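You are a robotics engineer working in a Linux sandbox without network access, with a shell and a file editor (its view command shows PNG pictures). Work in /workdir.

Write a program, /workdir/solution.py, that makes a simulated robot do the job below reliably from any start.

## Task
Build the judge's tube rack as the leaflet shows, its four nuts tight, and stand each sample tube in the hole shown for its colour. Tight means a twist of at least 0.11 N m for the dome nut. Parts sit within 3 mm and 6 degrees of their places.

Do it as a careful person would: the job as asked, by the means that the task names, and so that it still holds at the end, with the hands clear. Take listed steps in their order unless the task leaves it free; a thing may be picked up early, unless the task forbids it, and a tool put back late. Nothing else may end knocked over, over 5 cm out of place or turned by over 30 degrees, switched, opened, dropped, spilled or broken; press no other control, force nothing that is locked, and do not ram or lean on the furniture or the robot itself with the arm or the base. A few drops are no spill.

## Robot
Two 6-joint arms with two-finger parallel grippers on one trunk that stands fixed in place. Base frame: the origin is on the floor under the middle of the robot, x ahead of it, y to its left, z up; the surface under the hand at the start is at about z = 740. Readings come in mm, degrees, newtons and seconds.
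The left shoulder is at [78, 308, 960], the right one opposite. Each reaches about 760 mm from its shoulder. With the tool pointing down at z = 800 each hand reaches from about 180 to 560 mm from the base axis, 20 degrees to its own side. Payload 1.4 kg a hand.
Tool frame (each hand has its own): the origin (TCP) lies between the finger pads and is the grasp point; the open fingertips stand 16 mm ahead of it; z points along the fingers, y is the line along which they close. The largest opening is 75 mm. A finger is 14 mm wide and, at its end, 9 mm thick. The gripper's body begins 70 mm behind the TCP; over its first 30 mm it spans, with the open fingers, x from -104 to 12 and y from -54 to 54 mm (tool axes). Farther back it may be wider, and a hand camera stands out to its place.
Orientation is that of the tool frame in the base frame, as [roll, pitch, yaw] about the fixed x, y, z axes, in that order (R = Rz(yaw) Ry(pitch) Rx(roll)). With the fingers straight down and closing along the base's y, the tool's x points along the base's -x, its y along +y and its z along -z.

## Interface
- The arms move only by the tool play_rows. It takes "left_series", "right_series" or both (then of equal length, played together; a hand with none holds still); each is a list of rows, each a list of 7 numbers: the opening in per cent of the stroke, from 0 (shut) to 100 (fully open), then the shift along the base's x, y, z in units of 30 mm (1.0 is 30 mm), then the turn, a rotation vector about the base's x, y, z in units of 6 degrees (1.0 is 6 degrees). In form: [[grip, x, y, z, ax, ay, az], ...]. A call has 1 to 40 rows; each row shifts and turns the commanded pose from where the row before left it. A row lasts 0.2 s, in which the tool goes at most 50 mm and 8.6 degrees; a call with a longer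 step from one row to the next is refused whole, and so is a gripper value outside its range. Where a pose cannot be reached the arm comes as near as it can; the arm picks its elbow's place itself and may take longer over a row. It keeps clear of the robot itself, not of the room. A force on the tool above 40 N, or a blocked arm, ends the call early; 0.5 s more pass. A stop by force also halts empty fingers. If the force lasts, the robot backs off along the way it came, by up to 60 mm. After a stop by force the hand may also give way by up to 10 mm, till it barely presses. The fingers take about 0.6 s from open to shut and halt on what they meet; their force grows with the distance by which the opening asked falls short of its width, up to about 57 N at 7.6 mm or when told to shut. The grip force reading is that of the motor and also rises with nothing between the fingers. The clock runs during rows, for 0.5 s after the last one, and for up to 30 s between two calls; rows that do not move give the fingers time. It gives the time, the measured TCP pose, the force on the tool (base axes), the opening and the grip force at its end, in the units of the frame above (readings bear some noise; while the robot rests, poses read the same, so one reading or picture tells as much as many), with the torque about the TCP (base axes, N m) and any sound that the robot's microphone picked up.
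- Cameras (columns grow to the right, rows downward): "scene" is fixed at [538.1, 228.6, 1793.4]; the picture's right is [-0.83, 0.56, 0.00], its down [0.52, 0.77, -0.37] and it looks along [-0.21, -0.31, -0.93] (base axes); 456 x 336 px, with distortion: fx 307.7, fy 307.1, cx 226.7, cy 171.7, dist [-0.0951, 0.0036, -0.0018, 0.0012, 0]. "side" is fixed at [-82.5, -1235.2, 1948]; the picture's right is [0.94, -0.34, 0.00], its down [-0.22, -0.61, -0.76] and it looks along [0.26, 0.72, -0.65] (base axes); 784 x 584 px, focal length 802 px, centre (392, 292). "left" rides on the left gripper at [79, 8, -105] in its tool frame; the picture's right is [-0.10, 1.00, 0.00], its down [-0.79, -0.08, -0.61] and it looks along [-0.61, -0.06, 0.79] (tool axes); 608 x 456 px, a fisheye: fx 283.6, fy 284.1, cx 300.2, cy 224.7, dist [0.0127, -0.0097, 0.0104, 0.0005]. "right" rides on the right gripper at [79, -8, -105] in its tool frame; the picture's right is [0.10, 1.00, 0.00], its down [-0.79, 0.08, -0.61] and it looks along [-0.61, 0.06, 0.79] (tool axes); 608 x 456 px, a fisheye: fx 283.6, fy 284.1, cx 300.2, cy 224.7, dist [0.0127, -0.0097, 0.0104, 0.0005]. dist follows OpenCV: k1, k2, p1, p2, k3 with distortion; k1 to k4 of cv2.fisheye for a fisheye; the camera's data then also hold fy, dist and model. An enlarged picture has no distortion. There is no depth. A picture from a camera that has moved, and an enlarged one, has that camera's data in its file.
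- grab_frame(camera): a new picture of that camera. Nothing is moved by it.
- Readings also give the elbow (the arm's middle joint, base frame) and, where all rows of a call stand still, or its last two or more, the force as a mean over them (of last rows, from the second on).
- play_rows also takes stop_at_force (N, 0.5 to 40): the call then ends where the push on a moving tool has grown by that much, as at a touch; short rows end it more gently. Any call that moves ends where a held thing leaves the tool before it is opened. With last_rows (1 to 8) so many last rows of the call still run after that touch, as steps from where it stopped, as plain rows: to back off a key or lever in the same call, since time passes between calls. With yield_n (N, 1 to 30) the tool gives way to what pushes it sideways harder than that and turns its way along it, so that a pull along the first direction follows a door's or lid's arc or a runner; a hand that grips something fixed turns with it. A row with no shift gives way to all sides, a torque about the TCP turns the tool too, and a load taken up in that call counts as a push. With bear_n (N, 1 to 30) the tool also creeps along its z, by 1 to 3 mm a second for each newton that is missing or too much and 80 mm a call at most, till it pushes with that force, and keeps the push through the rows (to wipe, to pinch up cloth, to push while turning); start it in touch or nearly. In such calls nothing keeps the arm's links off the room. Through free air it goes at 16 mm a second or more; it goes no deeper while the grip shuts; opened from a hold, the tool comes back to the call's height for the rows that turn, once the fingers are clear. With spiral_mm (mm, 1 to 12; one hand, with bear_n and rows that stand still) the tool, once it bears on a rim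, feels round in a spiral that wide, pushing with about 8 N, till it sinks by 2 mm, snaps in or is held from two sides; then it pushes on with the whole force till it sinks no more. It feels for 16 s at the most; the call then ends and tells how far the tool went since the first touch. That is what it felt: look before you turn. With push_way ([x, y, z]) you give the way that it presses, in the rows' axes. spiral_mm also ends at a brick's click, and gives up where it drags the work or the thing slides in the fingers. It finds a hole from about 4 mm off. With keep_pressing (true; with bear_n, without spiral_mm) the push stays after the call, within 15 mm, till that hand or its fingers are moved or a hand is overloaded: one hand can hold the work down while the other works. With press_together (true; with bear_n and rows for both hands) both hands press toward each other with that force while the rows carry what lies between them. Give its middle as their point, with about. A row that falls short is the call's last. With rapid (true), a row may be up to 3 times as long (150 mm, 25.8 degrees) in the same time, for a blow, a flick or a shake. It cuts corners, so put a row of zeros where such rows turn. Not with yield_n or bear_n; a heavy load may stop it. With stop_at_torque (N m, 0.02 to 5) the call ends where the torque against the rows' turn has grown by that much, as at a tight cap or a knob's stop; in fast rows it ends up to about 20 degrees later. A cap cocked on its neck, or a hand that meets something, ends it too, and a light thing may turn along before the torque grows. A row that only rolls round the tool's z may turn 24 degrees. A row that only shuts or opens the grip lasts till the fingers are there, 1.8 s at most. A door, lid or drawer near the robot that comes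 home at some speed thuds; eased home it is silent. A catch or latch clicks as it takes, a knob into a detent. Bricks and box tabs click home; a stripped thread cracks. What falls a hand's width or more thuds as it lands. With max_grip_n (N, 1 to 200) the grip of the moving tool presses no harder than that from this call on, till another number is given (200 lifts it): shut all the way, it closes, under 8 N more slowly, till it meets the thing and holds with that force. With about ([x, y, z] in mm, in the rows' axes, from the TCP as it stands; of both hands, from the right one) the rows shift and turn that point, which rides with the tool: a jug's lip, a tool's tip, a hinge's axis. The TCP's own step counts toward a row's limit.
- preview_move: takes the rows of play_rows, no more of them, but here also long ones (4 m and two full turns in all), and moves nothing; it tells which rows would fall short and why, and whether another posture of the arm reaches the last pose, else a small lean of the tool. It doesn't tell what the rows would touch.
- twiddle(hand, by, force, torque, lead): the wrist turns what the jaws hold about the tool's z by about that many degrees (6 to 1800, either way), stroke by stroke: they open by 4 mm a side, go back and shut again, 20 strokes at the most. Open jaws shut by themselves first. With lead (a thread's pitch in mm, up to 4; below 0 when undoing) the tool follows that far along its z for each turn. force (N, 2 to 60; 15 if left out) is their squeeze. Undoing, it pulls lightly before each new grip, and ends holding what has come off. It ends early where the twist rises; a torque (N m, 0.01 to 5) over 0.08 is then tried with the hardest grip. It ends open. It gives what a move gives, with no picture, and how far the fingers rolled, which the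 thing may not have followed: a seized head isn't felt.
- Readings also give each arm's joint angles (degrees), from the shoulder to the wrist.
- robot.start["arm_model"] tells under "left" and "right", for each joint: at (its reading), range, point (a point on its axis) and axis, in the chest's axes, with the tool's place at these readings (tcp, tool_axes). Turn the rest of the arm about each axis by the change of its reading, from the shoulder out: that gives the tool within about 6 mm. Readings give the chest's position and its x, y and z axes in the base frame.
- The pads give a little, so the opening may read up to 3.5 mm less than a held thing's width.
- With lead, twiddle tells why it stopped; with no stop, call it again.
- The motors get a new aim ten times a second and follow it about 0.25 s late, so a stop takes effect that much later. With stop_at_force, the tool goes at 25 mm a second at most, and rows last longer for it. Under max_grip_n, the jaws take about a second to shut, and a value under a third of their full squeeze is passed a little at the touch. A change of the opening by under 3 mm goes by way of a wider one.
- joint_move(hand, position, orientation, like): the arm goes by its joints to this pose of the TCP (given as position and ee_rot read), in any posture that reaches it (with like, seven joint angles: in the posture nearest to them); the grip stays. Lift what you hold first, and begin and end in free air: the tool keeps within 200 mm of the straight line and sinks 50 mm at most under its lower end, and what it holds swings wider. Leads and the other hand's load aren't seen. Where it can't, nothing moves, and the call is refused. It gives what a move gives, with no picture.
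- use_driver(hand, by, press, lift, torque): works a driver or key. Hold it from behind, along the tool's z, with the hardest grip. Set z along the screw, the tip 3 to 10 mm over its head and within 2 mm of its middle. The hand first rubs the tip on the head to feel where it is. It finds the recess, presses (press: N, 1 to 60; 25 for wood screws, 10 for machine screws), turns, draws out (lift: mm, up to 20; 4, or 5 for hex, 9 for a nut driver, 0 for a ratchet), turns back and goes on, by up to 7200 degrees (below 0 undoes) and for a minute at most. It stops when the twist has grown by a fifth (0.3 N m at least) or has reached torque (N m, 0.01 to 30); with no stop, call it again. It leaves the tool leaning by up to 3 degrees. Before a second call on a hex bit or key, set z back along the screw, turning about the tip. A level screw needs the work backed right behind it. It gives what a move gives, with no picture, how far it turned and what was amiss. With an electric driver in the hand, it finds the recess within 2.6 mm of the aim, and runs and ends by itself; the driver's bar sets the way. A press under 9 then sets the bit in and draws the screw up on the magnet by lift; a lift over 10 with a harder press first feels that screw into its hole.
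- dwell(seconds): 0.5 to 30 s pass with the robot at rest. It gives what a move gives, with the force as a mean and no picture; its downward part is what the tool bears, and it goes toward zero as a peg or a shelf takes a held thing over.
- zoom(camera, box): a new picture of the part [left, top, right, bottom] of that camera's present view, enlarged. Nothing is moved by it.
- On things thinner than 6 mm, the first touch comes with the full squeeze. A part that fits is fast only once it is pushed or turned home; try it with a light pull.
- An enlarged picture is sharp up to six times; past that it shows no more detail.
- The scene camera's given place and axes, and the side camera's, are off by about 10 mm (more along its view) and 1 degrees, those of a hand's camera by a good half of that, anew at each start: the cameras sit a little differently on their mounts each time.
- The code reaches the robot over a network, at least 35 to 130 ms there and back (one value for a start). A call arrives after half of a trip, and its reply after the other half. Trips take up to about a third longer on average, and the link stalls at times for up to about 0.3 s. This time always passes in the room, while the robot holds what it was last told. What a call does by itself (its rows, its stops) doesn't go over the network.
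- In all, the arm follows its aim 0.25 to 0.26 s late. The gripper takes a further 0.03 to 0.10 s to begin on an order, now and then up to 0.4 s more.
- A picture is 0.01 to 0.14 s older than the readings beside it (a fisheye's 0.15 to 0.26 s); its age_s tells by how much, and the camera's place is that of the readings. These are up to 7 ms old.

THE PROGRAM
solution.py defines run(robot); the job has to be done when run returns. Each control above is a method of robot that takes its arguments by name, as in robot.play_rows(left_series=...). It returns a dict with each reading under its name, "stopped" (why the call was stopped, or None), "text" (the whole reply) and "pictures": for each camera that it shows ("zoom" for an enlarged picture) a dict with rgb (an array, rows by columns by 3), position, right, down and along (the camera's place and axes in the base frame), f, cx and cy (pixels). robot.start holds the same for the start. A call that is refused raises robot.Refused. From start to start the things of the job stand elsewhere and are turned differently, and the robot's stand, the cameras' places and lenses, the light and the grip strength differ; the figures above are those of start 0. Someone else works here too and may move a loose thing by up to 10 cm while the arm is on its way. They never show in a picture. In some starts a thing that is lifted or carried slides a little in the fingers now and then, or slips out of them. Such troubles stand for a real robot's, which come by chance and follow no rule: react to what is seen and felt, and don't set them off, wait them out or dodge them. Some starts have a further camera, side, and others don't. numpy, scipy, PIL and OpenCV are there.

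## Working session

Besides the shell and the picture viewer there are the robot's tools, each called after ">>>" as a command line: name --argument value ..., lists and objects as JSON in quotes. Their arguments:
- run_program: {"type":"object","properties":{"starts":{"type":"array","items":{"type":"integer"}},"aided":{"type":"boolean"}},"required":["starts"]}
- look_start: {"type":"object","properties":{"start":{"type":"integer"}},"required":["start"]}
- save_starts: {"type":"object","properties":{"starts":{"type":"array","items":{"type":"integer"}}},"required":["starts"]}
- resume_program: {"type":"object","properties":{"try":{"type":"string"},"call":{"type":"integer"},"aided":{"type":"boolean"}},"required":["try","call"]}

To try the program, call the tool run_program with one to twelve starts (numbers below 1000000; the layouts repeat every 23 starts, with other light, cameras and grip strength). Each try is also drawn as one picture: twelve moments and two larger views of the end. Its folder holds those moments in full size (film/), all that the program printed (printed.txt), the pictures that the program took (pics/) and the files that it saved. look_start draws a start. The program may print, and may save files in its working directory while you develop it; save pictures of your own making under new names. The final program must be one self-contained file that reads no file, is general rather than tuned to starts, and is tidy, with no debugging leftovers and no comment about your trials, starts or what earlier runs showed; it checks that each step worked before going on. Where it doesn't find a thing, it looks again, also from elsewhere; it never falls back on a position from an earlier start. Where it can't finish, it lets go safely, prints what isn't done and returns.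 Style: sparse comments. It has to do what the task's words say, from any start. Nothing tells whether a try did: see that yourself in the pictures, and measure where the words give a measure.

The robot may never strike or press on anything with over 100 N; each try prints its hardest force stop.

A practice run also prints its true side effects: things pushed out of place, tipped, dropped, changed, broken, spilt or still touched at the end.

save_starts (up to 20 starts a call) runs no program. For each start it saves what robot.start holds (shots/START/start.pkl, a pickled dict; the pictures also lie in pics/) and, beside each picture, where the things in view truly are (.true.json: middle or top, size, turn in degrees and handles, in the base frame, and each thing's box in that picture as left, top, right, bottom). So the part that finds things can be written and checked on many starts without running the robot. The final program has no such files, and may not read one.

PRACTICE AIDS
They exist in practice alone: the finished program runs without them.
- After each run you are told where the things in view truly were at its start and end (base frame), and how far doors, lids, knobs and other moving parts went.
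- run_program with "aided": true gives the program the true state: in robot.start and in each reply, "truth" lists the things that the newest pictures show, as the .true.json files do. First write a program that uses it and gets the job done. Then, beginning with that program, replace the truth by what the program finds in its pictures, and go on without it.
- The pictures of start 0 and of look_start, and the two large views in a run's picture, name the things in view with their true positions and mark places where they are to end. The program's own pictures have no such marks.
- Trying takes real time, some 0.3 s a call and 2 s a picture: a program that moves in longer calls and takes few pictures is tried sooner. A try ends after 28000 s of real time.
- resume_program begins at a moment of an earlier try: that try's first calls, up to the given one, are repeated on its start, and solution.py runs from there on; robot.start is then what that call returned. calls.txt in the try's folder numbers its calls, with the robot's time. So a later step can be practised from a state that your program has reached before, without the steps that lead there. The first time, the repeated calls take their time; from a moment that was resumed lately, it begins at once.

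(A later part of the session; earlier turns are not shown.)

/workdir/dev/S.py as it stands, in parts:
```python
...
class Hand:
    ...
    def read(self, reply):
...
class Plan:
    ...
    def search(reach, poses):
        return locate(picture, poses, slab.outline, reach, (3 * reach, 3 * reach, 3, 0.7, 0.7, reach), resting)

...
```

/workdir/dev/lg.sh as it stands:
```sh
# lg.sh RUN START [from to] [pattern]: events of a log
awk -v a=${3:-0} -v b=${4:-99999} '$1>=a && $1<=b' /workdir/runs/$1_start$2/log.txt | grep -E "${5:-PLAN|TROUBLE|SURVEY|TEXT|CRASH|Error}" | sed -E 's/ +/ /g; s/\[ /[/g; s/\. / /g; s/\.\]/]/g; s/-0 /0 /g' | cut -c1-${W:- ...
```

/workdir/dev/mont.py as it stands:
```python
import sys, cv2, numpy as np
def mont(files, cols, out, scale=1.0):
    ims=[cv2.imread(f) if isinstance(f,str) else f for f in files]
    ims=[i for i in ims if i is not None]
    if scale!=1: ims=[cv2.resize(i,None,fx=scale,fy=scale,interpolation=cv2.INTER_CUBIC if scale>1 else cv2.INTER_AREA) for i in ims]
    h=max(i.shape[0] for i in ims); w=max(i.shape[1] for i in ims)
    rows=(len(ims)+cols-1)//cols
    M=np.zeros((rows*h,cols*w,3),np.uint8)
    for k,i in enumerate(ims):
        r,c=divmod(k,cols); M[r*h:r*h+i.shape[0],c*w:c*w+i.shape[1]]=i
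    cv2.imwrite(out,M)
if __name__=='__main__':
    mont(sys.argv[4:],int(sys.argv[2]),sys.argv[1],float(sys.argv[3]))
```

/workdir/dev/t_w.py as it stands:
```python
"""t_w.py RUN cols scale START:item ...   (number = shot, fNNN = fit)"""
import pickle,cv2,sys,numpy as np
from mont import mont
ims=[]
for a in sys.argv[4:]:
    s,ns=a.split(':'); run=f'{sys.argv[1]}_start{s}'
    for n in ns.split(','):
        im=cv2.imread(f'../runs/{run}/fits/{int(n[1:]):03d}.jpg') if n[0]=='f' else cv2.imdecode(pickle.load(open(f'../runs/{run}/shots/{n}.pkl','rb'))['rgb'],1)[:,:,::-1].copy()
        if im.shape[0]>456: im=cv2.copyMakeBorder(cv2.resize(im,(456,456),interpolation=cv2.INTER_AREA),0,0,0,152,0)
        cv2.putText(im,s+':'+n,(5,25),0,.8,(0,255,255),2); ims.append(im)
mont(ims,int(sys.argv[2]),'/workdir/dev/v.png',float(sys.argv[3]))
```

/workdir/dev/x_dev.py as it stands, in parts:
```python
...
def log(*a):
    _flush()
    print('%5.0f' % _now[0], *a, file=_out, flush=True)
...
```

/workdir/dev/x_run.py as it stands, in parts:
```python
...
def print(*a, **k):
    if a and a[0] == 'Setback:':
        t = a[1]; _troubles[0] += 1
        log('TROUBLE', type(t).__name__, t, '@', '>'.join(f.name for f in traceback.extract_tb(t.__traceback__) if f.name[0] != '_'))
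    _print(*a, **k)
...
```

```bash
cd /workdir; cat > dev/t_nut.py <<'E'
import re,glob,sys
def v(s,key):
    m=re.search(key+r' ?\[([^\]]*)\]',s); return [float(x) for x in m.group(1).split()]
for f in sorted(sum((glob.glob(f'runs/{r}_start*/log.txt') for r in sys.argv[1:]),[])):
    L=open(f).read().split('\n'); cur=None
    for i,l in enumerate(L):
        if 'PLAN' in l: cur=l if 'PLAN nut' in l and '-> rack' in l else None
        if 'pick.fingers' in l: pz=v(l,r'\w')[2]
        if cur and 'let_go.fingers' in l:
            j=i-1
            while 'onward' not in L[j]: j-=1
            g=lambda s: re.search(r'pic(\d+) (\S+) +(\[[^\]]*\])',s).groups() if s else ('','','')
            last=lambda key: ([x for x in L[i-16:i] if key in x] or [''])[-1]
            seat=next((x for x in L[i:i+12] if 'examine_seat' in x),'')
            ground=v(cur,' ')[2]
            print(f.split('/')[1][:3],f.split('start')[1][:2],l.split()[0],l.split()[1],'lean',re.search(r'lean (\S+)',cur).group(1),'depth %.1f'%(v(L[j],r'\w')[2]-(pz-ground)-819),'lag',v(L[j],'lag')[2],'rack',g(last('examine_slab'))[2],'held',g(last('examine_held'))[2],'tip',g(last('examine_tip'))[2],'SEAT',g(seat)[1])
E
python3 dev/t_nut.py 035 | sed 's/  */ /g' | cut -c1-230
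```

```text
035 72 770 r lean 12 depth -3.0 lag 1.2 rack [-0.2 0.9 -0.3 0.1 0.3 -0.2] held [-0.2 0.7 -0.1 0.1 0.8 -1.3] tip [-0.8 1.2 -0.3 0. 0. -0. ] SEAT 0.88
035 74 880 r lean 12 depth -2.1 lag 0.8 rack [ 0.1 -1. 0.1 -0.3 0.4 0.3] held [ 0.4 0.3 1.1 0.2 0.7 -2.2] tip [-0.4 1.5 -0.4 -0. 0. -0. ] SEAT 0.80
035 74 1134 l lean 25 depth 0.4 lag 1.7 rack [-0.1 0.2 0.8 -0. -0.5 -0. ] held [-1.7 0.1 0.1 0.5 0.2 -1. ] tip [-0.2 0.7 0.7 -0. -0. -0. ] SEAT 0.28
035 74 1363 r lean 0 depth -0.1 lag 3.2 rack [-1.9 -0.8 0. -0.1 -0.3 0.4] held [-2.5 0.4 1.4 0.4 0.8 2. ] tip [-0.2 0.2 1.4 -0. -0. 0. ] SEAT 0.18
035 75 880 r lean 25 depth -3.7 lag 1.3 rack [ 1.8 0.4 0.1 -0.1 -0. 0.2] held [ 2. 0.2 0.6 0.1 -0.9 -0.2] tip [-1.2 0.5 1.1 -0. 0. -0. ] SEAT 0.88
035 75 1306 l lean 25 depth -3.2 lag 1.3 rack [-0.5 -0.3 -0.8 -0.2 0.2 0.4] held [-1.1 -0.2 0.7 -1. 0.6 -1.8] tip [ 0.4 0.5 0.9 0. -0. 0. ] SEAT 0.86
035 79 1031 l lean 12 depth -4.1 lag 0.8 rack [ 0.9 0.5 -2.1 0.4 -0.5 -0. ] held [ 2. 0. -1.5 0.1 -0.4 1.1] tip [ 0.7 -0.2 0.7 -0. -0. -0. ] SEAT 0.79
035 80 713 l lean 0 depth -4.5 lag -0.8 rack [-0.8 -0.2 1. -0.6 0.5 0.2] held [-0.9 -0.6 1. -0.4 1.3 -8. ] tip [-1.3 1.2 -1.2 0. 0. -0. ] SEAT 0.84
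035 82 901 l lean 12 depth -4.7 lag 0.2 rack [-1.3 -0.9 -1.5 0.8 -0.1 -0.1] held [ 2.1 -0.1 -1.5 -0.2 -0.6 -0.9] tip [-0.2 -0.2 -0.6 0. -0. -0. ] SEAT 0.90
035 83 856 r lean 0 depth -2.9 lag 0.3 rack [ 0.6 -1.3 0. 0.4 -0.3 -0.1] held [-0.2 0.3 0.5 -0.4 0.1 0.1] tip [ 0.1 0.9 1.5 -0. -0. -0. ] SEAT 0.88
035 83 1126 l lean 25 depth -0.2 lag 0.1 rack [-1. -2.6 0.2 -0.1 0. -0.4] held [-0.5 -0.2 0.4 0. 0.5 -1.7] tip [1. 0.9 0.5 0. 0. 0. ] SEAT 0.21
035 83 1331 l lean 36 depth -3.9 lag 8.5 rack [ 4.3 0.8 -0.8 -0.6 0.5 1.4] held [-1.2 0.4 -1.1 0.9 0.9 0.1] tip [ 2.4 2. -1.6 0. -0. -0. ] SEAT 0.71
035 86 1479 r lean 12 depth -2.6 lag 0.7 rack [ 0.4 -0.7 1.3 -0.2 -0.3 -0. ] held [ 0.8 0.4 0.4 0. -0.3 0.1] tip [-0.4 0.3 0.1 0. 0. -0. ] SEAT 0.89
035 86 1728 r lean 25 depth -0.2 lag 1.4 rack [ 0.7 -0.1 1.9 -0.4 -0.8 -1. ] held [-0.2 0.6 0.7 0.1 0.9 1.6] tip [-1. 0.5 0.3 0. 0. 0. ] SEAT 0.20
035 91 710 l lean 0 depth -3.8 lag 0.7 rack [ 0.4 -0.3 -0.1 -0.3 -0.2 -0.2] held [ 0.8 0.3 0.3 0. -0.2 -0.5] tip [-0.2 0.7 -0.4 0. -0. 0. ] SEAT 0.90
035 91 974 l lean 0 depth -3.7 lag -0.4 rack [-3. 1.4 0.5 -0.5 -0.2 0.4] held [-0.3 0.4 0.4 -0.4 0.6 -0.9] tip [-1.3 1.3 -1.2 -0. 0. -0. ] SEAT 0.85
035 91 1221 l lean 36 depth -3.9 lag 1.1 rack [ 0.1 -0.5 0.3 -0.8 0.3 0.2] held [ 0.7 0.8 -0.4 0.5 -1. 0.3] tip [ 0.5 0.9 -0.6 0. -0. 0. ] SEAT 0.89
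```

```bash
cd /workdir; W=160 bash dev/lg.sh 035 75 890 995 . | cut -c1-160 | tail -32; echo; W=160 bash dev/lg.sh 035 73 330 410 . | tail -34
```

```text
 892 fit083 screw_down.examine_seat pic126 0.84 [0.2 1.4 4.6 -0.4 0.7 49.9] 
 892 r glide.line [337 -12.2 851.6] lag [-2.1 -0.6 0.3] F [-3 -4 -1] M 0.06 -0.02 0.03 yaw -79 op 24.4 
 893 r onward.line [339 -11.2 851.8] lag [-1.5 -0.3 0.8] F [-1 -1 1] M 0.0 -0.01 0.01 yaw -80 op 24.4 
 895 r onward.line [338.8 -12.5 825.7] lag [-1.7 -1.3 6.2] F [0 3 11] M -0.01 -0.13 0.06 yaw -80 op 24.3 
 897 r glide.line [337.6 -12.5 829.5] lag [-1.4 -0.9 -1.2] F [-2 -4 -0] M 0.05 -0.07 0.03 yaw -80 op 24.4 
 903 r stroke.arc [337.6 -11.4 828.1] lag [-1.5 0.2 1 ] F [3 1 3] M -0.06 -0.08 0.03 yaw 136 op 14.6 
 907 r shift.arc [337.1 -12.7 830.5] lag [-2.6 -1.9 -1 ] F [-2 -4 0] M -0.04 -0.04 -0.03 yaw -44 op 23.6 
 916 r stroke.arc [337.3 -10.9 829.7] lag [-2.5 -0.1 1.7] F [1 0 5] M -0.07 -0.11 0.05 yaw 137 op 14.8 
 920 r shift.arc [338.1 -11.7 829.7] lag [-2.2 -1.9 -1.9] F [-1 0 -1] M 0.01 0.01 -0.03 yaw -44 op 23.5 
 929 r stroke.arc [337.4 -10.9 828.9] lag [-2.9 -1.1 0.8] F [3 1 4] M -0.02 -0.11 0.04 yaw 137 op 14.8 
 933 r shift.arc [337.3 -11.8 830.2] lag [-3.1 -2.5 -1.8] F [2 3 -0] M -0.07 0.02 0.03 yaw -44 op 23.4 
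 942 r stroke.arc [337 -10.7 829.6] lag [-3.4 -1.3 1.1] F [2 2 6] M -0.15 -0.09 -0.02 yaw 137 op 14.4 
 945 r shift.arc [338.3 -10.8 830.5] lag [-2.5 -2 -1.7] F [2 1 -2] M 0.01 -0.04 -0.02 yaw -44 op 23.6 
 955 r stroke.arc [337.6 -11.1 830.4] lag [-3.2 -2.3 0.2] F [3 3 2] M -0.07 0.08 0.01 yaw 136 op 14.7 
 959 r shift.arc [337.6 -11 830.5] lag [-3.2 -2.2 -1.7] F [-2 -3 -0] M 0.03 0.0 -0.01 yaw -44 op 23.3 
 971 fit084 examine_slab.search pic127 0.67 [-6.9 -0.6 0.4 0 0.3 0.3] 67 67 67 45 43 67 67 44 26 17 26 13 16 21
 971 r stroke.arc [339.2 -13.1 830.3] lag [-4.2 2.1 0.2] F [1 3 1] M -0.06 -0.12 0.06 yaw 137 op 14.7 
 975 r shift.arc [341.8 -27.3 830.6] lag [-3.4 -9.1 -1.9] F [4 1 -0] M -0.02 0.03 -0.26 yaw -46 op 23.8 
 983 r stroke.arc [337.8 -17 829.9] lag [-7.3 1.3 -0.2] F [0 4 -1] M -0.02 -0.06 0.05 yaw 137 op 0.7 
 983 TROUBLE Trouble the fingers missed the nut @ work>advance>screw_down
 984 r recover.fingers [335.6 -14.9 830.4] lag [-8.7 2.7 0.4] F [0 1 0] M -0.06 0.04 0.09 yaw 137 op 9.5 
 986 r glide.line [332.3 -16.8 858.2] lag [-3.4 -1.9 -2.2] F [2 2 0] M 0.04 -0.03 -0.01 yaw 137 op 9.5 
 986 CHECKPOINT c22 time 986.2 cpu 170
 986 STEP 22 calls 588 parts 11 wall 2055
 991 r go.travel [337.9 -20.2 903.1] lag [-3.9 -2.2 -2 ] F [2 2 1] M -0.02 -0.01 -0.01 yaw -140 op 49.7 
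 992 r confirm.view [338.4 -20.7 903.7] lag [-3.9 -2.3 -2 ] F [3 1 0] M -0.01 0.01 0.0 yaw -140 op 49.7 
 992 fit085 examine_slab.search pic128 0.16 [0.3 12.9 0.2 0 0 15.5] 1 3 0 4 -1 10 10 8 15 13 9 14 16 15 4 6
 992 TROUBLE Lost the base is not where it was @ work>advance>confirm>examine_slab

 376 fit026 examine.examine_part pic49 0.76 [-0.6 0.2 0.5 0 0 -0.1] 76 30 36
 376 l glide.line [761.1 111.6 821.1] lag [-0.8 -1.4 -0.4] F [-1 -1 -0] M 0.03 0.04 0.05 yaw 92 op 20.0 
 378 l glide.line [762.4 112.1 782.2] lag [0.4 -0.9 -1.2] F [5 -1 0] M -0.03 0.02 0.05 yaw 92 op 20.0 
 379 fit027 reach_for.examine_again pic50 0.76 [0.8 0.5 0 0 0 0 ] 
 379 l onward.line [760.5 113.7 780.2] lag [-1.8 -0.5 -4.1] F [-4 1 -1] M 0.01 0.01 0.05 yaw 92 op 20.0 
 380 l onward.line [763 112.8 784.6] lag [-1.4 -1.2 -2.9] F [3 -1 -2] M -0.04 0.0 0.0 yaw 92 op 20.0 
 381 l onward.line [762.7 113.2 784.8] lag [-1.4 -1.4 -1.9] F [0 0 -0] M 0.0 0.02 -0.01 yaw 92 op 20.0 
 383 l onward.line [763.9 115.1 762.8] lag [-0.2 0.2 -0.5] F [6 -2 -0] M 0.02 0.13 0.05 yaw 91 op 20.0 
 384 l onward.line [762.7 113.2 762.3] lag [-0.4 -0.5 0.3] F [-10 3 4] M -0.02 -0.06 0.02 yaw 92 op 20.0 
 385 l onward.line [762.8 114 761.9] lag [-0.2 -0.1 2.8] F [-5 2 3] M 0.01 0.0 -0.06 yaw 92 op 20.0 
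 387 l pick.fingers [761.3 114.6 757.7] lag [-1.8 0.1 -1.3] F [-6 2 0] M 0.0 -0.05 -0.01 yaw 92 op 0.2 
 388 l pick.fingers [764.4 115 761.8] lag [1.3 0.6 2.7] F [-3 1 2] M 0.01 -0.07 -0.01 yaw 91 op 19.9 
 388 TROUBLE Trouble the fingers missed the short @ work>advance>move>pick
 390 l glide.line [764.4 114.9 790.3] lag [0.1 -0.2 -1.5] F [12 -3 -3] M 0.05 0.06 -0.01 yaw 91 op 19.9 
 390 CHECKPOINT c11 time 389.8 cpu 72
 390 STEP 11 calls 225 parts 3 wall 706
 390 PLAN short [773 107 740] left lean 63 rough cost 15.7 -> [415 75 740] drop 6
 395 l go.travel [762.7 113.2 819.6] lag [0 -0.3 -1.7] F [6 -1 -1] M -0.03 0.0 0.01 yaw 92 op 19.9 
 396 l pick.reach_for [762.9 113.9 819.7] lag [0 -0.3 -1.7] F [5 0 -0] M -0.01 0.03 -0.03 yaw 92 op 19.9 
 396 fit028 examine.examine_part pic51 0.76 [0.1 0 -0.2 0 0 -0.1] 76 30 35
 396 CHECKPOINT c12 time 396.2 cpu 76
 396 STEP 12 calls 229 parts 3 wall 718
 396 PLAN short [779 102 740] left lean 64 rough cost 17.6 -> [415 75 740] drop 0
 402 l go.travel [767.1 108 819.2] lag [-1.7 -0.6 -1.9] F [5 -1 1] M 0.01 0.06 -0.03 yaw 88 op 19.9 
 403 l pick.reach_for [767.4 108.9 820.8] lag [-1.7 -0.6 -2 ] F [4 0 1] M 0.02 0.1 0.01 yaw 88 op 19.9 
 404 fit029 examine.examine_part pic52 0.79 [-1.1 1.5 0.9 0 0 -0.1] 79 31 34
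 404 l glide.line [768.5 108.6 818.6] lag [-1.8 -0.2 -3.6] F [8 -2 -2] M 0.0 0.06 0.03 yaw 88 op 19.9 
 406 l glide.line [770.6 108.5 785.7] lag [0.3 -0.3 1.4] F [1 0 2] M 0.02 0.01 0.01 yaw 87 op 19.9 
 406 fit030 reach_for.examine_again pic53 0.79 [1.2 -0.2 -0.2 0 0 0 ] 
 406 TROUBLE Trouble a pose is out of reach @ work>advance>move>pick>reach_for>trim>onward>joints
 408 l glide.line [770.3 108.7 801.9] lag [-0.2 0.3 -3.7] F [1 0 -1] M 0.0 -0.08 0.04 yaw 87 op 19.9 
 408 CHECKPOINT c13 time 408.1 cpu 80
 408 STEP 13 calls 237 parts 3 wall 737
 408 PLAN short [781 104 740] left lean 67 rough cost 18.9 -> [415 75 740] drop 0
```

```bash
cd /workdir/dev; grep -h 'examine_slab' ../runs/035_start{74,80,83,86,91}/log.txt | awk '$1>700' | cut -c1-100 | awk '{print $1,$2,$5,$6,$7,$8,$9,$10,$11,$12}' | sed 's/  */ /g' | head -50 | paste - - | column -t -s$'\t'; python3 t_w.py 035 3 0.8 75:f84,f82,128 86:f1,f2,f3 2>&1 | tail -3; grep -h -B3 -A1 'base is not' ../runs/035_start86/log.txt | cut -c1-170
```

```text
 1208    r glide.line [ 320.5 -106.   871.3] lag [-0.3  1.3  0.3] F [-1. -0.  0.] M -0.02 0.07 0.03 yaw -67 op 10.5 
 1209    r seek.hover [ 320.4 -106.   871.5] lag [-0.3  1.3  0.3] F [-1. -0.  0.] M 0.01 0.05 0.0 yaw -67 op 10.5 
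 1209  fit085 examine_slab.search pic184 0.41 [6.  2.4 5.  0.2 0.2 3.1] 20 19 25 15 25 38 41 34 32 33 21 29 35 26
 1209 TROUBLE Lost the base is not where it was @ work>advance>move>thread_on>seek>hover>examine_slab
 1214    r glide.line [ 320.6 -104.5  890. ] lag [ 0.   1.5 -1.5] F [ 1. -0. -2.] M 0.0 0.04 0.02 yaw -67 op 10.5 bash: column: command not found
```

View /workdir/dev/v.png

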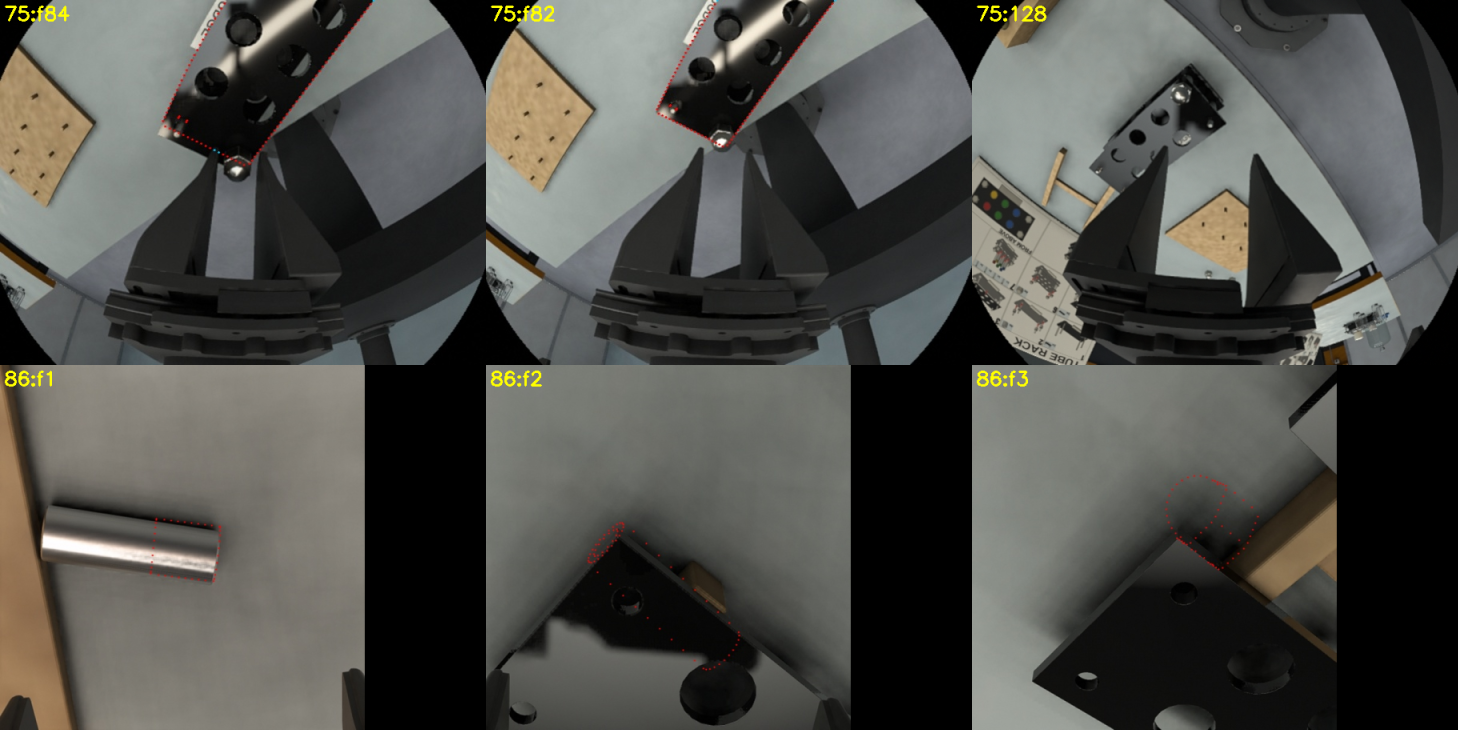

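```bash
cd /workdir; W=150 bash dev/lg.sh 035 81 385 408 . | head -12; grep -h -E 'PLAN|SURVEY' runs/035_start81/log.txt | cut -c1-330 | head -12; W=150 bash dev/lg.sh 035 75 235 308 . | grep -E 'fit|PLAN|pick.fingers|TROU'; cd dev; python3 t_w.py 035 4 0.62 73:f26,f27,f28,f30 86:f85 2>&1 | tail -3; sed -n '/^def lying_holds/,/^class Stance/p' ../src/h_plan.py
```

```text
 385 r let_go.fingers [437.6 -241.8 789.6] lag [0.3 1.6 1.3] F [0 0 0] M 0.0 0.03 0.02 yaw -91 op 19.0 
 387 r glide.line [436.9 -242 847.8] lag [-0.7 -0.2 -1.8] F [0 0 -1] M 0.03 -0.02 -0.02 yaw -91 op 19.0 
 388 r move.thread_on [436.5 -242.1 846.9] lag [-0.7 -0.2 -1.8] F [1 1 -1] M -0.02 -0.03 -0.02 yaw -91 op 19.0 
 388 fit030 thread_on.examine_seat pic52 0.75 [0.1 -0.5 -0.8 0 -0.4 0 ] 
 388 CHECKPOINT c9 time 388.0 cpu 71
 388 STEP 9 calls 219 parts 3 wall 736
 388 PLAN short [749 100 740] left lean 62 rough cost 13.3 -> [415 -30 740] drop 0
 392 r glide.line [436.5 -241.7 855 ] lag [0 0.4 -1.9] F [0 0 -2] M 0.0 0.02 0.03 yaw -91 op 19.0 
 398 r go.travel [271.1 -469.2 988.9] lag [1 0.7 -1.1] F [1 -1 -1] M 0.01 0.01 0.01 yaw 150 op 19.0 
 404 l go.travel [738.5 109.3 820.3] lag [-3 0.7 -0.2] F [-1 0 0] M 0.03 0.04 0.02 yaw 78 op 19.3 
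 405 l pick.reach_for [739.8 113.3 822 ] lag [-3 0.7 -0.3] F [0 0 1] M -0.03 0.05 -0.01 yaw 79 op 19.3 
 405 fit031 examine.examine_part pic53 0.21 [2.1 -3 0.7 0 0 0 ] 9 21 11 11 10 11
   99 SURVEY [0] (True, array([ 496., -110.,  751.]), -75) ['blue', 'blue', 'green', 'green', 'yellow', 'red'] p100(658,-131) p100(746,-153) t82(472,-329) t61(423,-323) t61(418,-369) t39(413,-415) t39(464,-421) t34(469,-374) s105(663,150) l98(692,-8) s96(734,155) s94(408,9) l93(428,101) l92(452,41) n89(453,260) s88(749,100) l84(
  159 PLAN base   [ 496. -110.  751.] right lean 30  cost 6.9 ->  [ 454. -175.  751.] drop 0
  192 PLAN short   [408.   9. 740.] right lean 0  cost 0.3 -> rack [63. 19.  0.] drop 0
  238 PLAN short   [663. 150. 740.] left lean 36  cost 3.2 -> rack [-63.  19.   0.] drop 15
  293 PLAN short   [734. 155. 740.] left lean 58 rough cost 9.3 ->  [415. -30. 740.] drop 0
  328 PLAN short   [413. -24. 739.] right lean 12  cost 1.6 -> rack [ 63. -19.   0.] drop 15
  388 PLAN short   [749. 100. 740.] left lean 62 rough cost 13.3 ->  [415. -30. 740.] drop 0
  512 SURVEY [54] (np.True_, array([ 446., -174.,  750.]), -81) ['blue', 'blue', 'green', 'green', 'yellow', 'red'] p100(656,-131) p100(745,-152) t83(472,-330) t77(422,-324) t66(418,-369) t57(463,-421) t56(414,-414) t43(468,-374) l88(450,40) n87(453,260) l87(692,-9) l85(610,56) n83(674,208) n81(570,142) n79(732,-13) | n66(803,13
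  696 SURVEY [93] (np.True_, array([ 446., -174.,  751.]), -80) ['blue', 'blue', 'green', 'green', 'yellow', 'red'] p100(656,-131) t84(472,-330) t74(417,-369) t73(422,-323) t58(414,-414) t57(463,-421) t34(468,-375) n87(453,260) l87(693,-6) l85(610,59) n83(675,210) n81(572,144) | s66(751,-222) n59(733,-12) s56(802,133) s54(678,61
  879 SURVEY [124] (np.True_, array([ 446., -173.,  751.]), -80) ['blue', 'blue', 'green', 'green', 'yellow', 'red'] p100(657,-130) p100(745,-152) t82(473,-330) t73(424,-324) t71(417,-369) t54(463,-421) t53(413,-416) t49(469,-375) n87(453,260) l87(693,-6) l85(610,59) n83(675,210) n81(572,144) l89(428,101) l86(450,40) | n61(733,-
 1027 SURVEY [153] (np.True_, array([ 444., -173.,  751.]), -80) ['blue', 'blue', 'green', 'green', 'yellow', 'red'] p100(656,-130) p100(744,-152) t81(472,-331) t74(422,-324) t73(417,-369) t58(463,-421) t58(414,-414) t39(468,-375) n87(453,260) l87(693,-6) l85(610,59) n83(675,210) n81(572,144) | n60(732,-12) s52(669,625) n50(420,
 1193 SURVEY [188] (np.True_, array([ 446., -173.,  751.]), -80) ['blue', 'blue', 'green', 'green', 'yellow', 'red'] p100(656,-131) p100(746,-151) t83(472,-329) t78(417,-369) t73(424,-324) t59(414,-416) t57(469,-375) t54(466,-420) n87(453,260) l87(693,-6) l85(610,59) n83(675,210) n81(572,144) l85(452,40) | n64(733,-14) s55(688,6
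 248 fit010 examine.examine_part pic36 0.85 [0.1 -0.5 0 0 0 0 ] 85 34 39
 251 fit011 reach_for.examine_again pic37 0.07 [0.6 0.4 0.5 0 0 0 ] 
 256 l pick.fingers [538.3 341.1 759.5] lag [0.3 0.1 0.2] F [0 0 1] M -0.03 -0.02 -0.02 yaw 180 op 0.3 
 257 l pick.fingers [538.4 341.1 759.5] lag [0.4 0.1 0.2] F [-1 0 -1] M 0.0 -0.02 -0.01 yaw 180 op 29.7 
 257 TROUBLE Trouble the fingers missed the short @ work>advance>move>pick
 258 PLAN short [480 281 748] left lean 25 cost 1.2 -> rack [-63 19 0] drop 15
 267 fit012 examine.examine_part pic38 0.90 [0.1 0.2 0 0 0 0 ] 90 20 33
 270 fit013 reach_for.examine_again pic39 0.78 [-0.4 1.1 0 -0.1 0.1 0.1] 
 276 l pick.fingers [476.9 284.1 768.6] lag [-0.3 -0.2 -0.4] F [-3 0 2] M -0.05 -0.01 0.01 yaw 170 op 11.2 
 284 fit014 examine_slab.search pic40 0.86 [1.4 -2.7 -0.3 0.2 0.4 0.1] 86 86 86 76 84
 284 fit015 examine_held.best_of pic41 0.85 [0.3 0.2 0.1 0.1 -0.9 0 ] 85 85 85
 286 fit016 hover.examine_tip pic41 0.84 [0.5 -0.8 0.9 0 0 0 ] 
 296 fit017 thread_on.examine_seat pic42 0.74 [0.1 0.8 -0.1 0.1 -0.4 0 ] 
 296 PLAN short [542 341 740] left lean 0 cost 0.3 -> rack [63 -19 0] drop 0
 306 fit018 examine.examine_part pic43 0.12 [0.4 -1.5 0.1 0 0 0 ] 8 12 10 7 10 9
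 306 TROUBLE Lost a small part is not where it was @ work>advance>move>pick>reach_for>examine>examine_part
def lying_holds(kind):
    """Slanting along the part, so that it can be stood up, or else from its side or its ends."""
    (length, radius), along = SIZES[kind], {"short": 8, "long": 29, "nut": 6, "tube": 102}[kind]
    found = [Hold((-np.sign(lean) * (1 + pad_height(90 - abs(lean)) - radius), 0, along), facing(0, lean * DEG), 2 * radius, 1)
             for lean in (-50, -42, -35, 53, 60)]
    for lean, ends in itertools.product((0, 25, 42, 54), (0, 1)[:1 + (kind != "tube")]):
        for heading in (90, -90) if ends else (0, 180):
            axes = turn(EY * 90 * DEG) @ facing(heading * DEG, lean * DEG)
            found.append(Hold((1 + pad_height(lean) - radius, 0, length / 2 if ends else min(along, 0.65 * length)), axes,
                              length if ends else 2 * radius, 2 + ends + (lean / 45) ** 2, rough=True))
    return found


def holds(thing):
    if thing.kind == "base":
        return base_holds()
    if thing.kind == "plate":
        return plate_holds(7 if thing.place[2] > TABLE + 14 else 3.8)
    return lying_holds(thing.kind) if thing.lying else standing_holds(thing.kind)


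def alike(thing):
    """The poses that look the same as a thing's own."""
    if thing.kind == "base":
        return [thing.pose]
    if thing.kind == "plate":
        return [thing.pose, thing.pose @ HALF_TURN]
    if thing.lying:
        spin = np.arctan2(thing.pose[2, 1], thing.pose[2, 0])
        ends = [np.eye(4), frame(EZ * SIZES[thing.kind][0], turn(EX * np.pi))][:1 + (thing.kind in ("short", "long"))]
        return [thing.pose @ flat((0, 0, 0), spin + half) @ end for half in (0, np.pi) for end in ends]
    spins = [a + off for a in range(0, 360, 60) for off in (-12, 0, 12)] if thing.kind == "nut" else range(0, 360, 10)
    return [thing.pose @ flat((0, 0, 0), a * DEG) for a in spins]


class Stance:
```

View /workdir/dev/v.png

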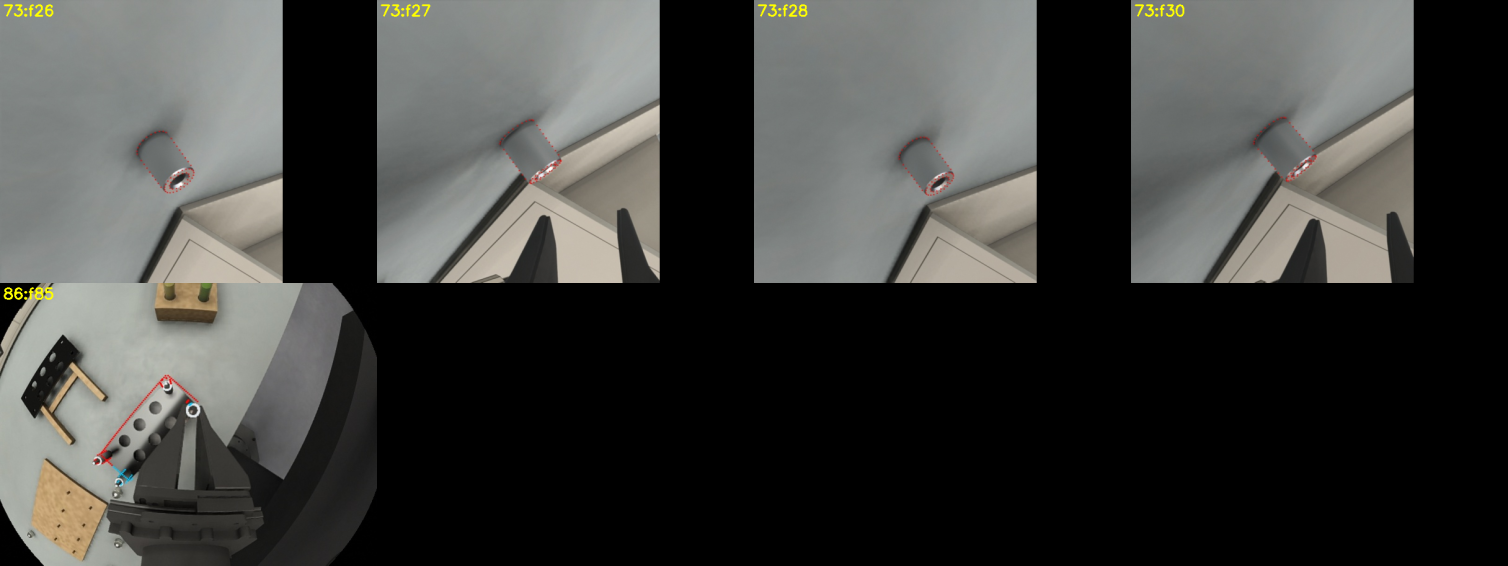

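```bash
cd /workdir; W=140 bash dev/lg.sh 035 91 1180 1190 . | grep -E 'fit|PLAN'; W=140 bash dev/lg.sh 035 91 1425 1462 . | grep -vE 'CHECK|STEP' | tail -22; W=140 bash dev/lg.sh 035 91 1594 1900 . | grep -E 'fit|PLAN|pick.fing|TROU' | head -30; grep -h 'examine_again' runs/035_start*/log.txt | grep reach_for | awk '{print $5}' | sort -n | head -24 | tr '\n' ' '; grep -h 'examine_again' runs/035_start*/log.txt | grep -c reach_for
```

```text
 1180 fit090 examine_slab.search pic105 0.87 [-0.8 0.1 -0.2 -0.7 -0.5 0.1] 87 87 87 87 61
 1180 PLAN nut [532 252 740] left lean 12 cost 1.3 -> rack [-63 -19 60] drop 0
 1188 fit091 examine.examine_part pic106 0.74 [0.7 -0.3 -0.5 0 0 5.6] 43 23 53 49 35 74
 1188 PLAN nut [650 180 740] left lean 36 cost 1.9 -> rack [-63 -19 60] drop 0
 1425 l advance.screw_down [336.9 74 858.9] lag [0.3 1.2 -0.5] F [1 -1 -1] M -0.01 0.02 0.0 yaw 156 op 24.3 
 1425 fit103 examine_slab.search pic117 0.82 [-1 -0.6 -0.7 -0.8 0.2 -0.5] 82 82 82 82 82
 1425 PLAN nut lying [524 249 747] left lean 115 rough cost 35.2 -> [400 -45 740] drop 0
 1437 l go.travel [523.8 249.8 818.9] lag [-2 0.5 1 ] F [-4 0 -0] M 0.01 -0.03 0.01 yaw -174 op 33.2 
 1438 l pick.reach_for [524.6 249.1 820.5] lag [-2 0.5 1.1] F [-3 0 0] M 0.02 0.01 0.01 yaw -174 op 33.2 
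 1439 fit104 examine.examine_part pic118 0.82 [0.6 -0.4 -0.1 0 0 7.1] 42 31 82
 1439 l glide.line [523.7 250.3 819.4] lag [-1.4 0.4 1.2] F [2 1 0] M -0.01 0.01 -0.01 yaw -173 op 33.2 
 1441 l glide.line [524.1 251.1 781.6] lag [-1 1.2 1.5] F [0 0 2] M -0.05 0.03 -0.03 yaw -173 op 33.2 
 1443 fit105 reach_for.examine_again pic119 0.81 [-0.1 1.5 -1.8 0 0 0 ] 
 1443 l onward.line [523 251.6 758.8] lag [-1.7 1.6 0.8] F [-1 0 1] M 0.0 0.01 0.02 yaw -173 op 33.2 
 1444 l onward.line [522.8 250.3 758.5] lag [-2.5 0.5 -0.1] F [1 0 4] M -0.1 0.02 -0.05 yaw -173 op 33.2 
 1446 l pick.fingers [525.1 251.1 758.8] lag [-0.1 1.1 0.5] F [0 0 0] M 0.03 0.01 -0.01 yaw -173 op 16.3 
 1448 l glide.line [525.3 251.4 787.4] lag [0.2 0.3 -1.4] F [0 0 -2] M 0.01 0.0 0.0 yaw -172 op 16.3 
 1452 l go.travel [391.6 -40 778 ] lag [-0.4 0.4 1.4] F [-3 1 0] M 0.03 0.03 0.01 yaw 151 op 16.3 
 1454 l glide.line [392.3 -39.8 769.7] lag [0.4 0.6 1.1] F [0 1 1] M 0.0 0.04 0.0 yaw 151 op 16.3 
 1455 l onward.line [392.1 -39 768.1] lag [0.4 1.9 0.3] F [-2 1 1] M 0.03 0.02 0.03 yaw 150 op 16.3 
 1457 l onward.line [392 -40.9 758.3] lag [0.5 1.4 2 ] F [-1 1 6] M 0.01 0.12 0.02 yaw 150 op 16.3 
 1458 l let_go.fingers [393.9 -39.5 758.6] lag [2.4 2.8 2.3] F [-2 2 5] M 0.06 0.09 -0.04 yaw 149 op 21.3 
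 1460 l glide.line [393.9 -38.4 806.5] lag [0 1.1 -2.1] F [1 -1 -1] M -0.01 0.01 -0.02 yaw 150 op 21.8 
 1461 l move.set_down [392.7 -38.2 805.1] lag [0 1.1 -2 ] F [0 0 -1] M -0.01 -0.02 -0.01 yaw 150 op 21.8 
 1461 fit106 examine.examine_part pic120 0.34 [0.6 -0.3 -0.3 0 0 -0.1] 25 19 34 22 19 31
 1461 TROUBLE Lost a small part is not where it was @ work>advance>move>set_down>examine>examine_part
 1594 fit107 examine.examine_part pic149 0.58 [-0.3 -0.7 -0.1 0 0 1.4] 56 43 51 56 42 58
 1594 PLAN nut lying [390 -40 747] right lean 115 rough cost 35.5 -> [400 -45 740] drop 2
 1614 fit108 examine.examine_part pic150 0.80 [0.5 -0.8 -0.5 0 0 7.4] 41 34 80
 1617 fit109 reach_for.examine_again pic151 0.49 [-0.9 1 -0.1 0 0 0 ] 
 1622 r pick.fingers [391.3 -36.7 757.7] lag [0 0 2.9] F [-2 -2 4] M 0.1 0.02 0.01 yaw 147 op 16.6 
 1636 fit110 examine.examine_part pic152 0.66 [0.4 0.6 0.3 0 0 3.6] 49 32 66 38 21 44
 1636 PLAN nut lying [401 -43 748] right lean 90 rough cost 34.5 -> [400 -45 740] drop 0
 1653 fit111 examine.examine_part pic153 0.72 [0.4 0 -0.1 0 0 2 ] 49 35 72
 1653 PLAN nut lying [394 -51 747] right lean 90 rough cost 34.5 -> [400 -45 740] drop 0
 1668 fit112 examine.examine_part pic154 0.50 [-0.2 -1.1 0.1 0 0 -3.6] 49 37 50 39 28 46
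 1668 TROUBLE Lost a small part is not where it was @ work>advance>move>pick>reach_for>examine>examine_part
 1791 fit113 examine.examine_part pic181 0.69 [0.3 0.8 -0.2 0 0 3.7] 44 33 50 49 37 69
 1791 PLAN nut lying [395 -52 747] right lean 115 rough cost 35.0 -> [400 -45 740] drop 2
 1812 fit114 examine.examine_part pic182 0.78 [-0.3 -0.1 -0.2 0 0 2.9] 44 34 78
 1815 fit115 reach_for.examine_again pic183 0.66 [-0.4 -0.6 -0.6 0 0 0 ] 
 1819 r pick.fingers [396.2 -49.8 759.2] lag [1 -0.9 0.8] F [0 0 0] M 0.01 0.02 0.0 yaw -137 op 16.4 
 1831 fit116 examine.examine_part pic184 0.67 [-0.5 0.1 0.5 0 0 1.2] 41 34 67 40 16 48
 1831 PLAN nut lying [399 -45 748] right lean 65 rough cost 35.2 -> [400 -45 740] drop 0
 1849 fit117 examine.examine_part pic185 0.78 [-0.7 0.3 -0.4 0 0 2.7] 45 36 78
 1849 PLAN nut lying [393 -51 747] right lean 115 rough cost 35.3 -> [400 -45 740] drop 2
 1868 fit118 examine.examine_part pic186 0.80 [0.2 -0.3 -0.1 0 0 3.2] 47 33 80
 1872 fit119 reach_for.examine_again pic187 0.66 [0.3 0 -1.4 0 0 -0.1] 
 1874 r pick.fingers [393.9 -51 759.1] lag [-0.2 -1.5 1.2] F [-1 0 2] M -0.05 0.04 -0.02 yaw -136 op 16.5 
 1886 fit120 examine.examine_part pic188 0.81 [0 0 -0.4 0 0 5 ] 38 35 81
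 1886 PLAN nut lying [391 -50 747] right lean 115 rough cost 35.3 -> [400 -45 740] drop 2
0.07 0.37 0.38 0.49 0.49 0.59 0.61 0.61 0.62 0.63 0.66 0.66 0.66 0.66 0.68 0.68 0.68 0.68 0.68 0.68 0.69 0.69 0.70 0.70 229
```

```bash
cd /workdir; grep -n -m1 -B14 'base slipped' runs/035_start74/log.txt | cut -c1-175 | sed 's/  */ /g;s/\. / /g'; W=150 bash dev/lg.sh 035 82 700 780 . | grep -E 'fit|PLAN|pick.fing|TROU|seek'
```

```text
57- 160 PLAN base [ 399 -127 751.] right lean 30 cost 3.6 -> [ 382 -100 751.] drop 0
58- 171 r go.travel [ 335.8 -105.4 865.4] lag [-1.2 0.1 -0.9] F [ 1 1 -0.] M 0.0 0.02 -0.03 yaw -112 op 29.0 
59- 172 r pick.reach_for [ 335.6 -104.4 865.9] lag [-1.2 -0 -0.9] F [ 1 1 -0.] M 0.04 0.02 -0.02 yaw -112 op 29.0 
60- 173 fit001 examine_slab.search pic28 0.86 [-1.6 1.1 -0.7 0.1 0.2 -0.3] 86 86 84 75 65
61- 173 r glide.line [ 334.4 -104.7 865.3] lag [-1.4 -0.7 -0.5] F [ 2 0 -0.] M -0.05 0.03 -0.02 yaw -112 op 29.0 
62- 175 r glide.line [ 336 -105.1 828.1] lag [ 0.2 -1.1 0.4] F [0 0 1.] M -0.03 0.01 -0.02 yaw -112 op 29.0 
63- 176 fit002 reach_for.examine_again pic29 0.85 [-0.1 -1.4 0.2 0.1 0.1 -0.1] 
64- 176 r onward.line [ 337.6 -103.8 828.3] lag [ 0.9 -0.8 0.4] F [-2 -2 -1.] M -0.03 -0.08 0.02 yaw -112 op 29.0 
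65- 178 r onward.line [ 337.4 -103.3 806.3] lag [ 1.3 -0.1 0.6] F [ 0 -0 1.] M -0.03 -0.01 -0.02 yaw -112 op 29.0 
66- 180 r onward.line [ 336.9 -103 805.2] lag [ 1 0.8 -0.3] F [ 1 -0 1.] M 0.0 0.01 0.01 yaw -112 op 29.0 
67- 181 r pick.fingers [ 336.2 -103 804.9] lag [ 0.5 0.9 -0.3] F [ 1 -1 1.] M 0.1 -0.02 0.03 yaw -112 op 4.3 
68- 182 r glide.line [ 325.9 -107.8 838.7] lag [-10.2 -4.7 -6.6] F [ 1 0 -8.] M 0.16 0.27 0.01 yaw -114 op 4.3 
69- 186 r go.travel [334.2 -57.5 843.9] lag [-0.6 -4.4 -0.8] F [ 1 2 -1.] M -0.02 -0.02 -0.01 yaw -135 op 0.0 stopped in row 10 (right hand): the held thing left the to
70- 187 r go.carry [334.6 -57.6 844.7] lag [ 0 -0.1 -0.1] F [ 0 1 -0.] M -0.01 0.02 -0.03 yaw -135 op 0.0 
71: 187 TROUBLE Lost a base slipped out of the fingers @ work>advance>move>set_down>go>carry
 708 fit070 examine_slab.search pic87 0.78 [0.4 1.4 1.8 0.8 0 3.1] 78 78 73 67 62
 709 r seek.hover [360.3 -127.8 848.7] lag [-0.3 -1 -0.9] F [-1 0 1] M -0.02 -0.01 -0.01 yaw -171 op 13.2 
 709 fit071 hover.examine_again pic88 0.78 [-1.2 -0.9 0.3 -0.1 -0.1 0.2] 
 711 fit072 examine_held.best_of pic88 0.91 [-0.7 1.2 -0.4 -0.8 -0.3 -0.9] 91 91 91
 750 fit073 examine_slab.search pic89 0.80 [1 1.5 1.4 0.6 -0.2 -0.3] 80 80 80 67 75
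 752 r seek.hover [360.8 -128.6 847.5] lag [-1.5 -0.9 -0.1] F [-2 -1 1] M 0.03 0.03 -0.01 yaw -171 op 13.2 
 752 fit074 hover.examine_again pic90 0.79 [-0.9 -1.5 -0.4 0.1 0 0 ] 
 754 fit075 examine_held.best_of pic90 0.90 [0.6 -1.5 0.2 0.3 -0.2 0.1] 90 90 90
 778 TROUBLE Trouble the plate does not go in @ work>advance>move>thread_on>seek
```

```bash
cd /workdir; W=150 bash dev/lg.sh 035 82 655 860 . | grep -E 'fit|PLAN|pick.fing|TROU|let_go' | cut -c1-130; W=130 bash dev/lg.sh 035 82 711 750 . | awk '{print $1,$3,$4,$5,$6,$7,$8,$9,$10,$11,$12,$13,$14,$15}' | head -14; cd dev; python3 t_w.py 035 4 0.62 91:f106,f107,f110,f112 82:f70,f71,f72,f75 2>&1 | tail -3
```

```text
 656 r pick.fingers [631.5 -41.8 765 ] lag [1 -0.7 0.7] F [-9 -4 1] M 0.0 -0.09 -0.01 yaw 173 op 13.2 
 670 fit067 examine_slab.search pic85 0.78 [0.4 4.9 2.2 -1 0.7 -1.4] 78 78 69 78 67
 672 fit068 hover.examine_again pic86 0.78 [-1.2 -1.4 1.8 -0.3 0.4 0.2] 
 674 fit069 examine_held.best_of pic86 0.88 [-1.1 -1 -1 0.5 -0.2 -0.6] 88 88 88
 708 fit070 examine_slab.search pic87 0.78 [0.4 1.4 1.8 0.8 0 3.1] 78 78 73 67 62
 709 fit071 hover.examine_again pic88 0.78 [-1.2 -0.9 0.3 -0.1 -0.1 0.2] 
 711 fit072 examine_held.best_of pic88 0.91 [-0.7 1.2 -0.4 -0.8 -0.3 -0.9] 91 91 91
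 750 fit073 examine_slab.search pic89 0.80 [1 1.5 1.4 0.6 -0.2 -0.3] 80 80 80 67 75
 752 fit074 hover.examine_again pic90 0.79 [-0.9 -1.5 -0.4 0.1 0 0 ] 
 754 fit075 examine_held.best_of pic90 0.90 [0.6 -1.5 0.2 0.3 -0.2 0.1] 90 90 90
 778 TROUBLE Trouble the plate does not go in @ work>advance>move>thread_on>seek
 789 r let_go.fingers [634.5 -44.1 767.6] lag [0.4 0 0.2] F [6 3 -1] M -0.02 0.04 -0.01 yaw 173 op 27.0 
 795 fit076 examine_slab.search pic91 0.86 [0.4 0.7 -2.3 -0.3 -0.2 1 ] 86 86 86 86 86
 795 PLAN plate [658 -30 755] left lean 52 cost 3.9 -> rack [0 0 60] drop 0
 813 fit077 examine_slab.search pic92 0.88 [-3.2 1.4 2.8 -0.2 -0.1 0.5] 88 88 88 88 88
 817 fit078 reach_for.examine_again pic93 0.94 [-1.4 -0.5 -0.4 0.1 -0.1 0 ] 
 823 l pick.fingers [637 -8.7 768.2] lag [1.4 0.6 0.7] F [-3 2 0] M -0.05 -0.12 0.01 yaw 175 op 13.4 
 835 fit079 examine_slab.search pic94 0.78 [0.7 0.1 -0.7 0.8 -0.3 -0.4] 78 78 67 65 66
 837 fit080 hover.examine_again pic95 0.76 [-0.8 0.1 -1 0 0.1 -0.1] 
 839 fit081 examine_held.best_of pic95 0.83 [-0.9 0.2 -0.4 0.2 -0.1 0.7] 83 82 83
 845 l let_go.fingers [354.5 -96.9 822.2] lag [-0.8 1.1 -2.1] F [0 1 0] M 0.01 -0.02 -0.02 yaw -173 op 21.1 
 853 fit082 thread_on.examine_seat pic96 0.89 [-0.7 1 -1.4 -0.5 0.4 0.1] 
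 853 PLAN nut [388 262 740] left lean 12 cost 0.1 -> rack [63 19 60] drop 0
711 examine_held.best_of pic88 0.91 [-0.7 1.2 -0.4 -0.8 -0.3 -0.9] 91 91 91 
711 onward.line [362.7 -129 839.2] lag [-0.4 -1.3 -0.3] F [0 1 1] M
712 onward.line [362.7 -128.7 838.1] lag [-0.5 -1.2 -0.8] F [-2 -1 1] M
714 onward.line [371.4 -125.7 834 ] lag [8 1.8 7.4] F [-1 0 7]
716 glide.line [363.3 -129.8 838.3] lag [0.5 -1 -0.7] F [0 1 -2] M
716 onward.line [363.5 -128.2 838.1] lag [0 -0.4 -0.8] F [0 0 -1] M
718 onward.line [363.8 -129.3 838 ] lag [-0.2 -1.3 -1.2] F [0 0 -1]
718 onward.line [364.1 -128 838.5] lag [-0.3 -0.6 -1 ] F [2 1 -2]
721 onward.line [371.1 -126.3 833.4] lag [6.4 1.5 6.7] F [-2 -2 6] M
722 glide.line [363.8 -130.2 838.1] lag [-0.5 -1.7 -0.9] F [1 0 -2] M
723 onward.line [363.2 -129.2 839 ] lag [1 -1.6 0 ] F [1 2
724 onward.line [361.2 -128.6 838.1] lag [0.4 -1.1 -0.6] F [1 1 0] M
726 onward.line [367.5 -127 833.9] lag [6.5 0.8 7.6] F [-2 -1 8] M
728 glide.line [361.3 -129.9 837.5] lag [0 -0.9 -1.6] F [0 0 -2] M
```

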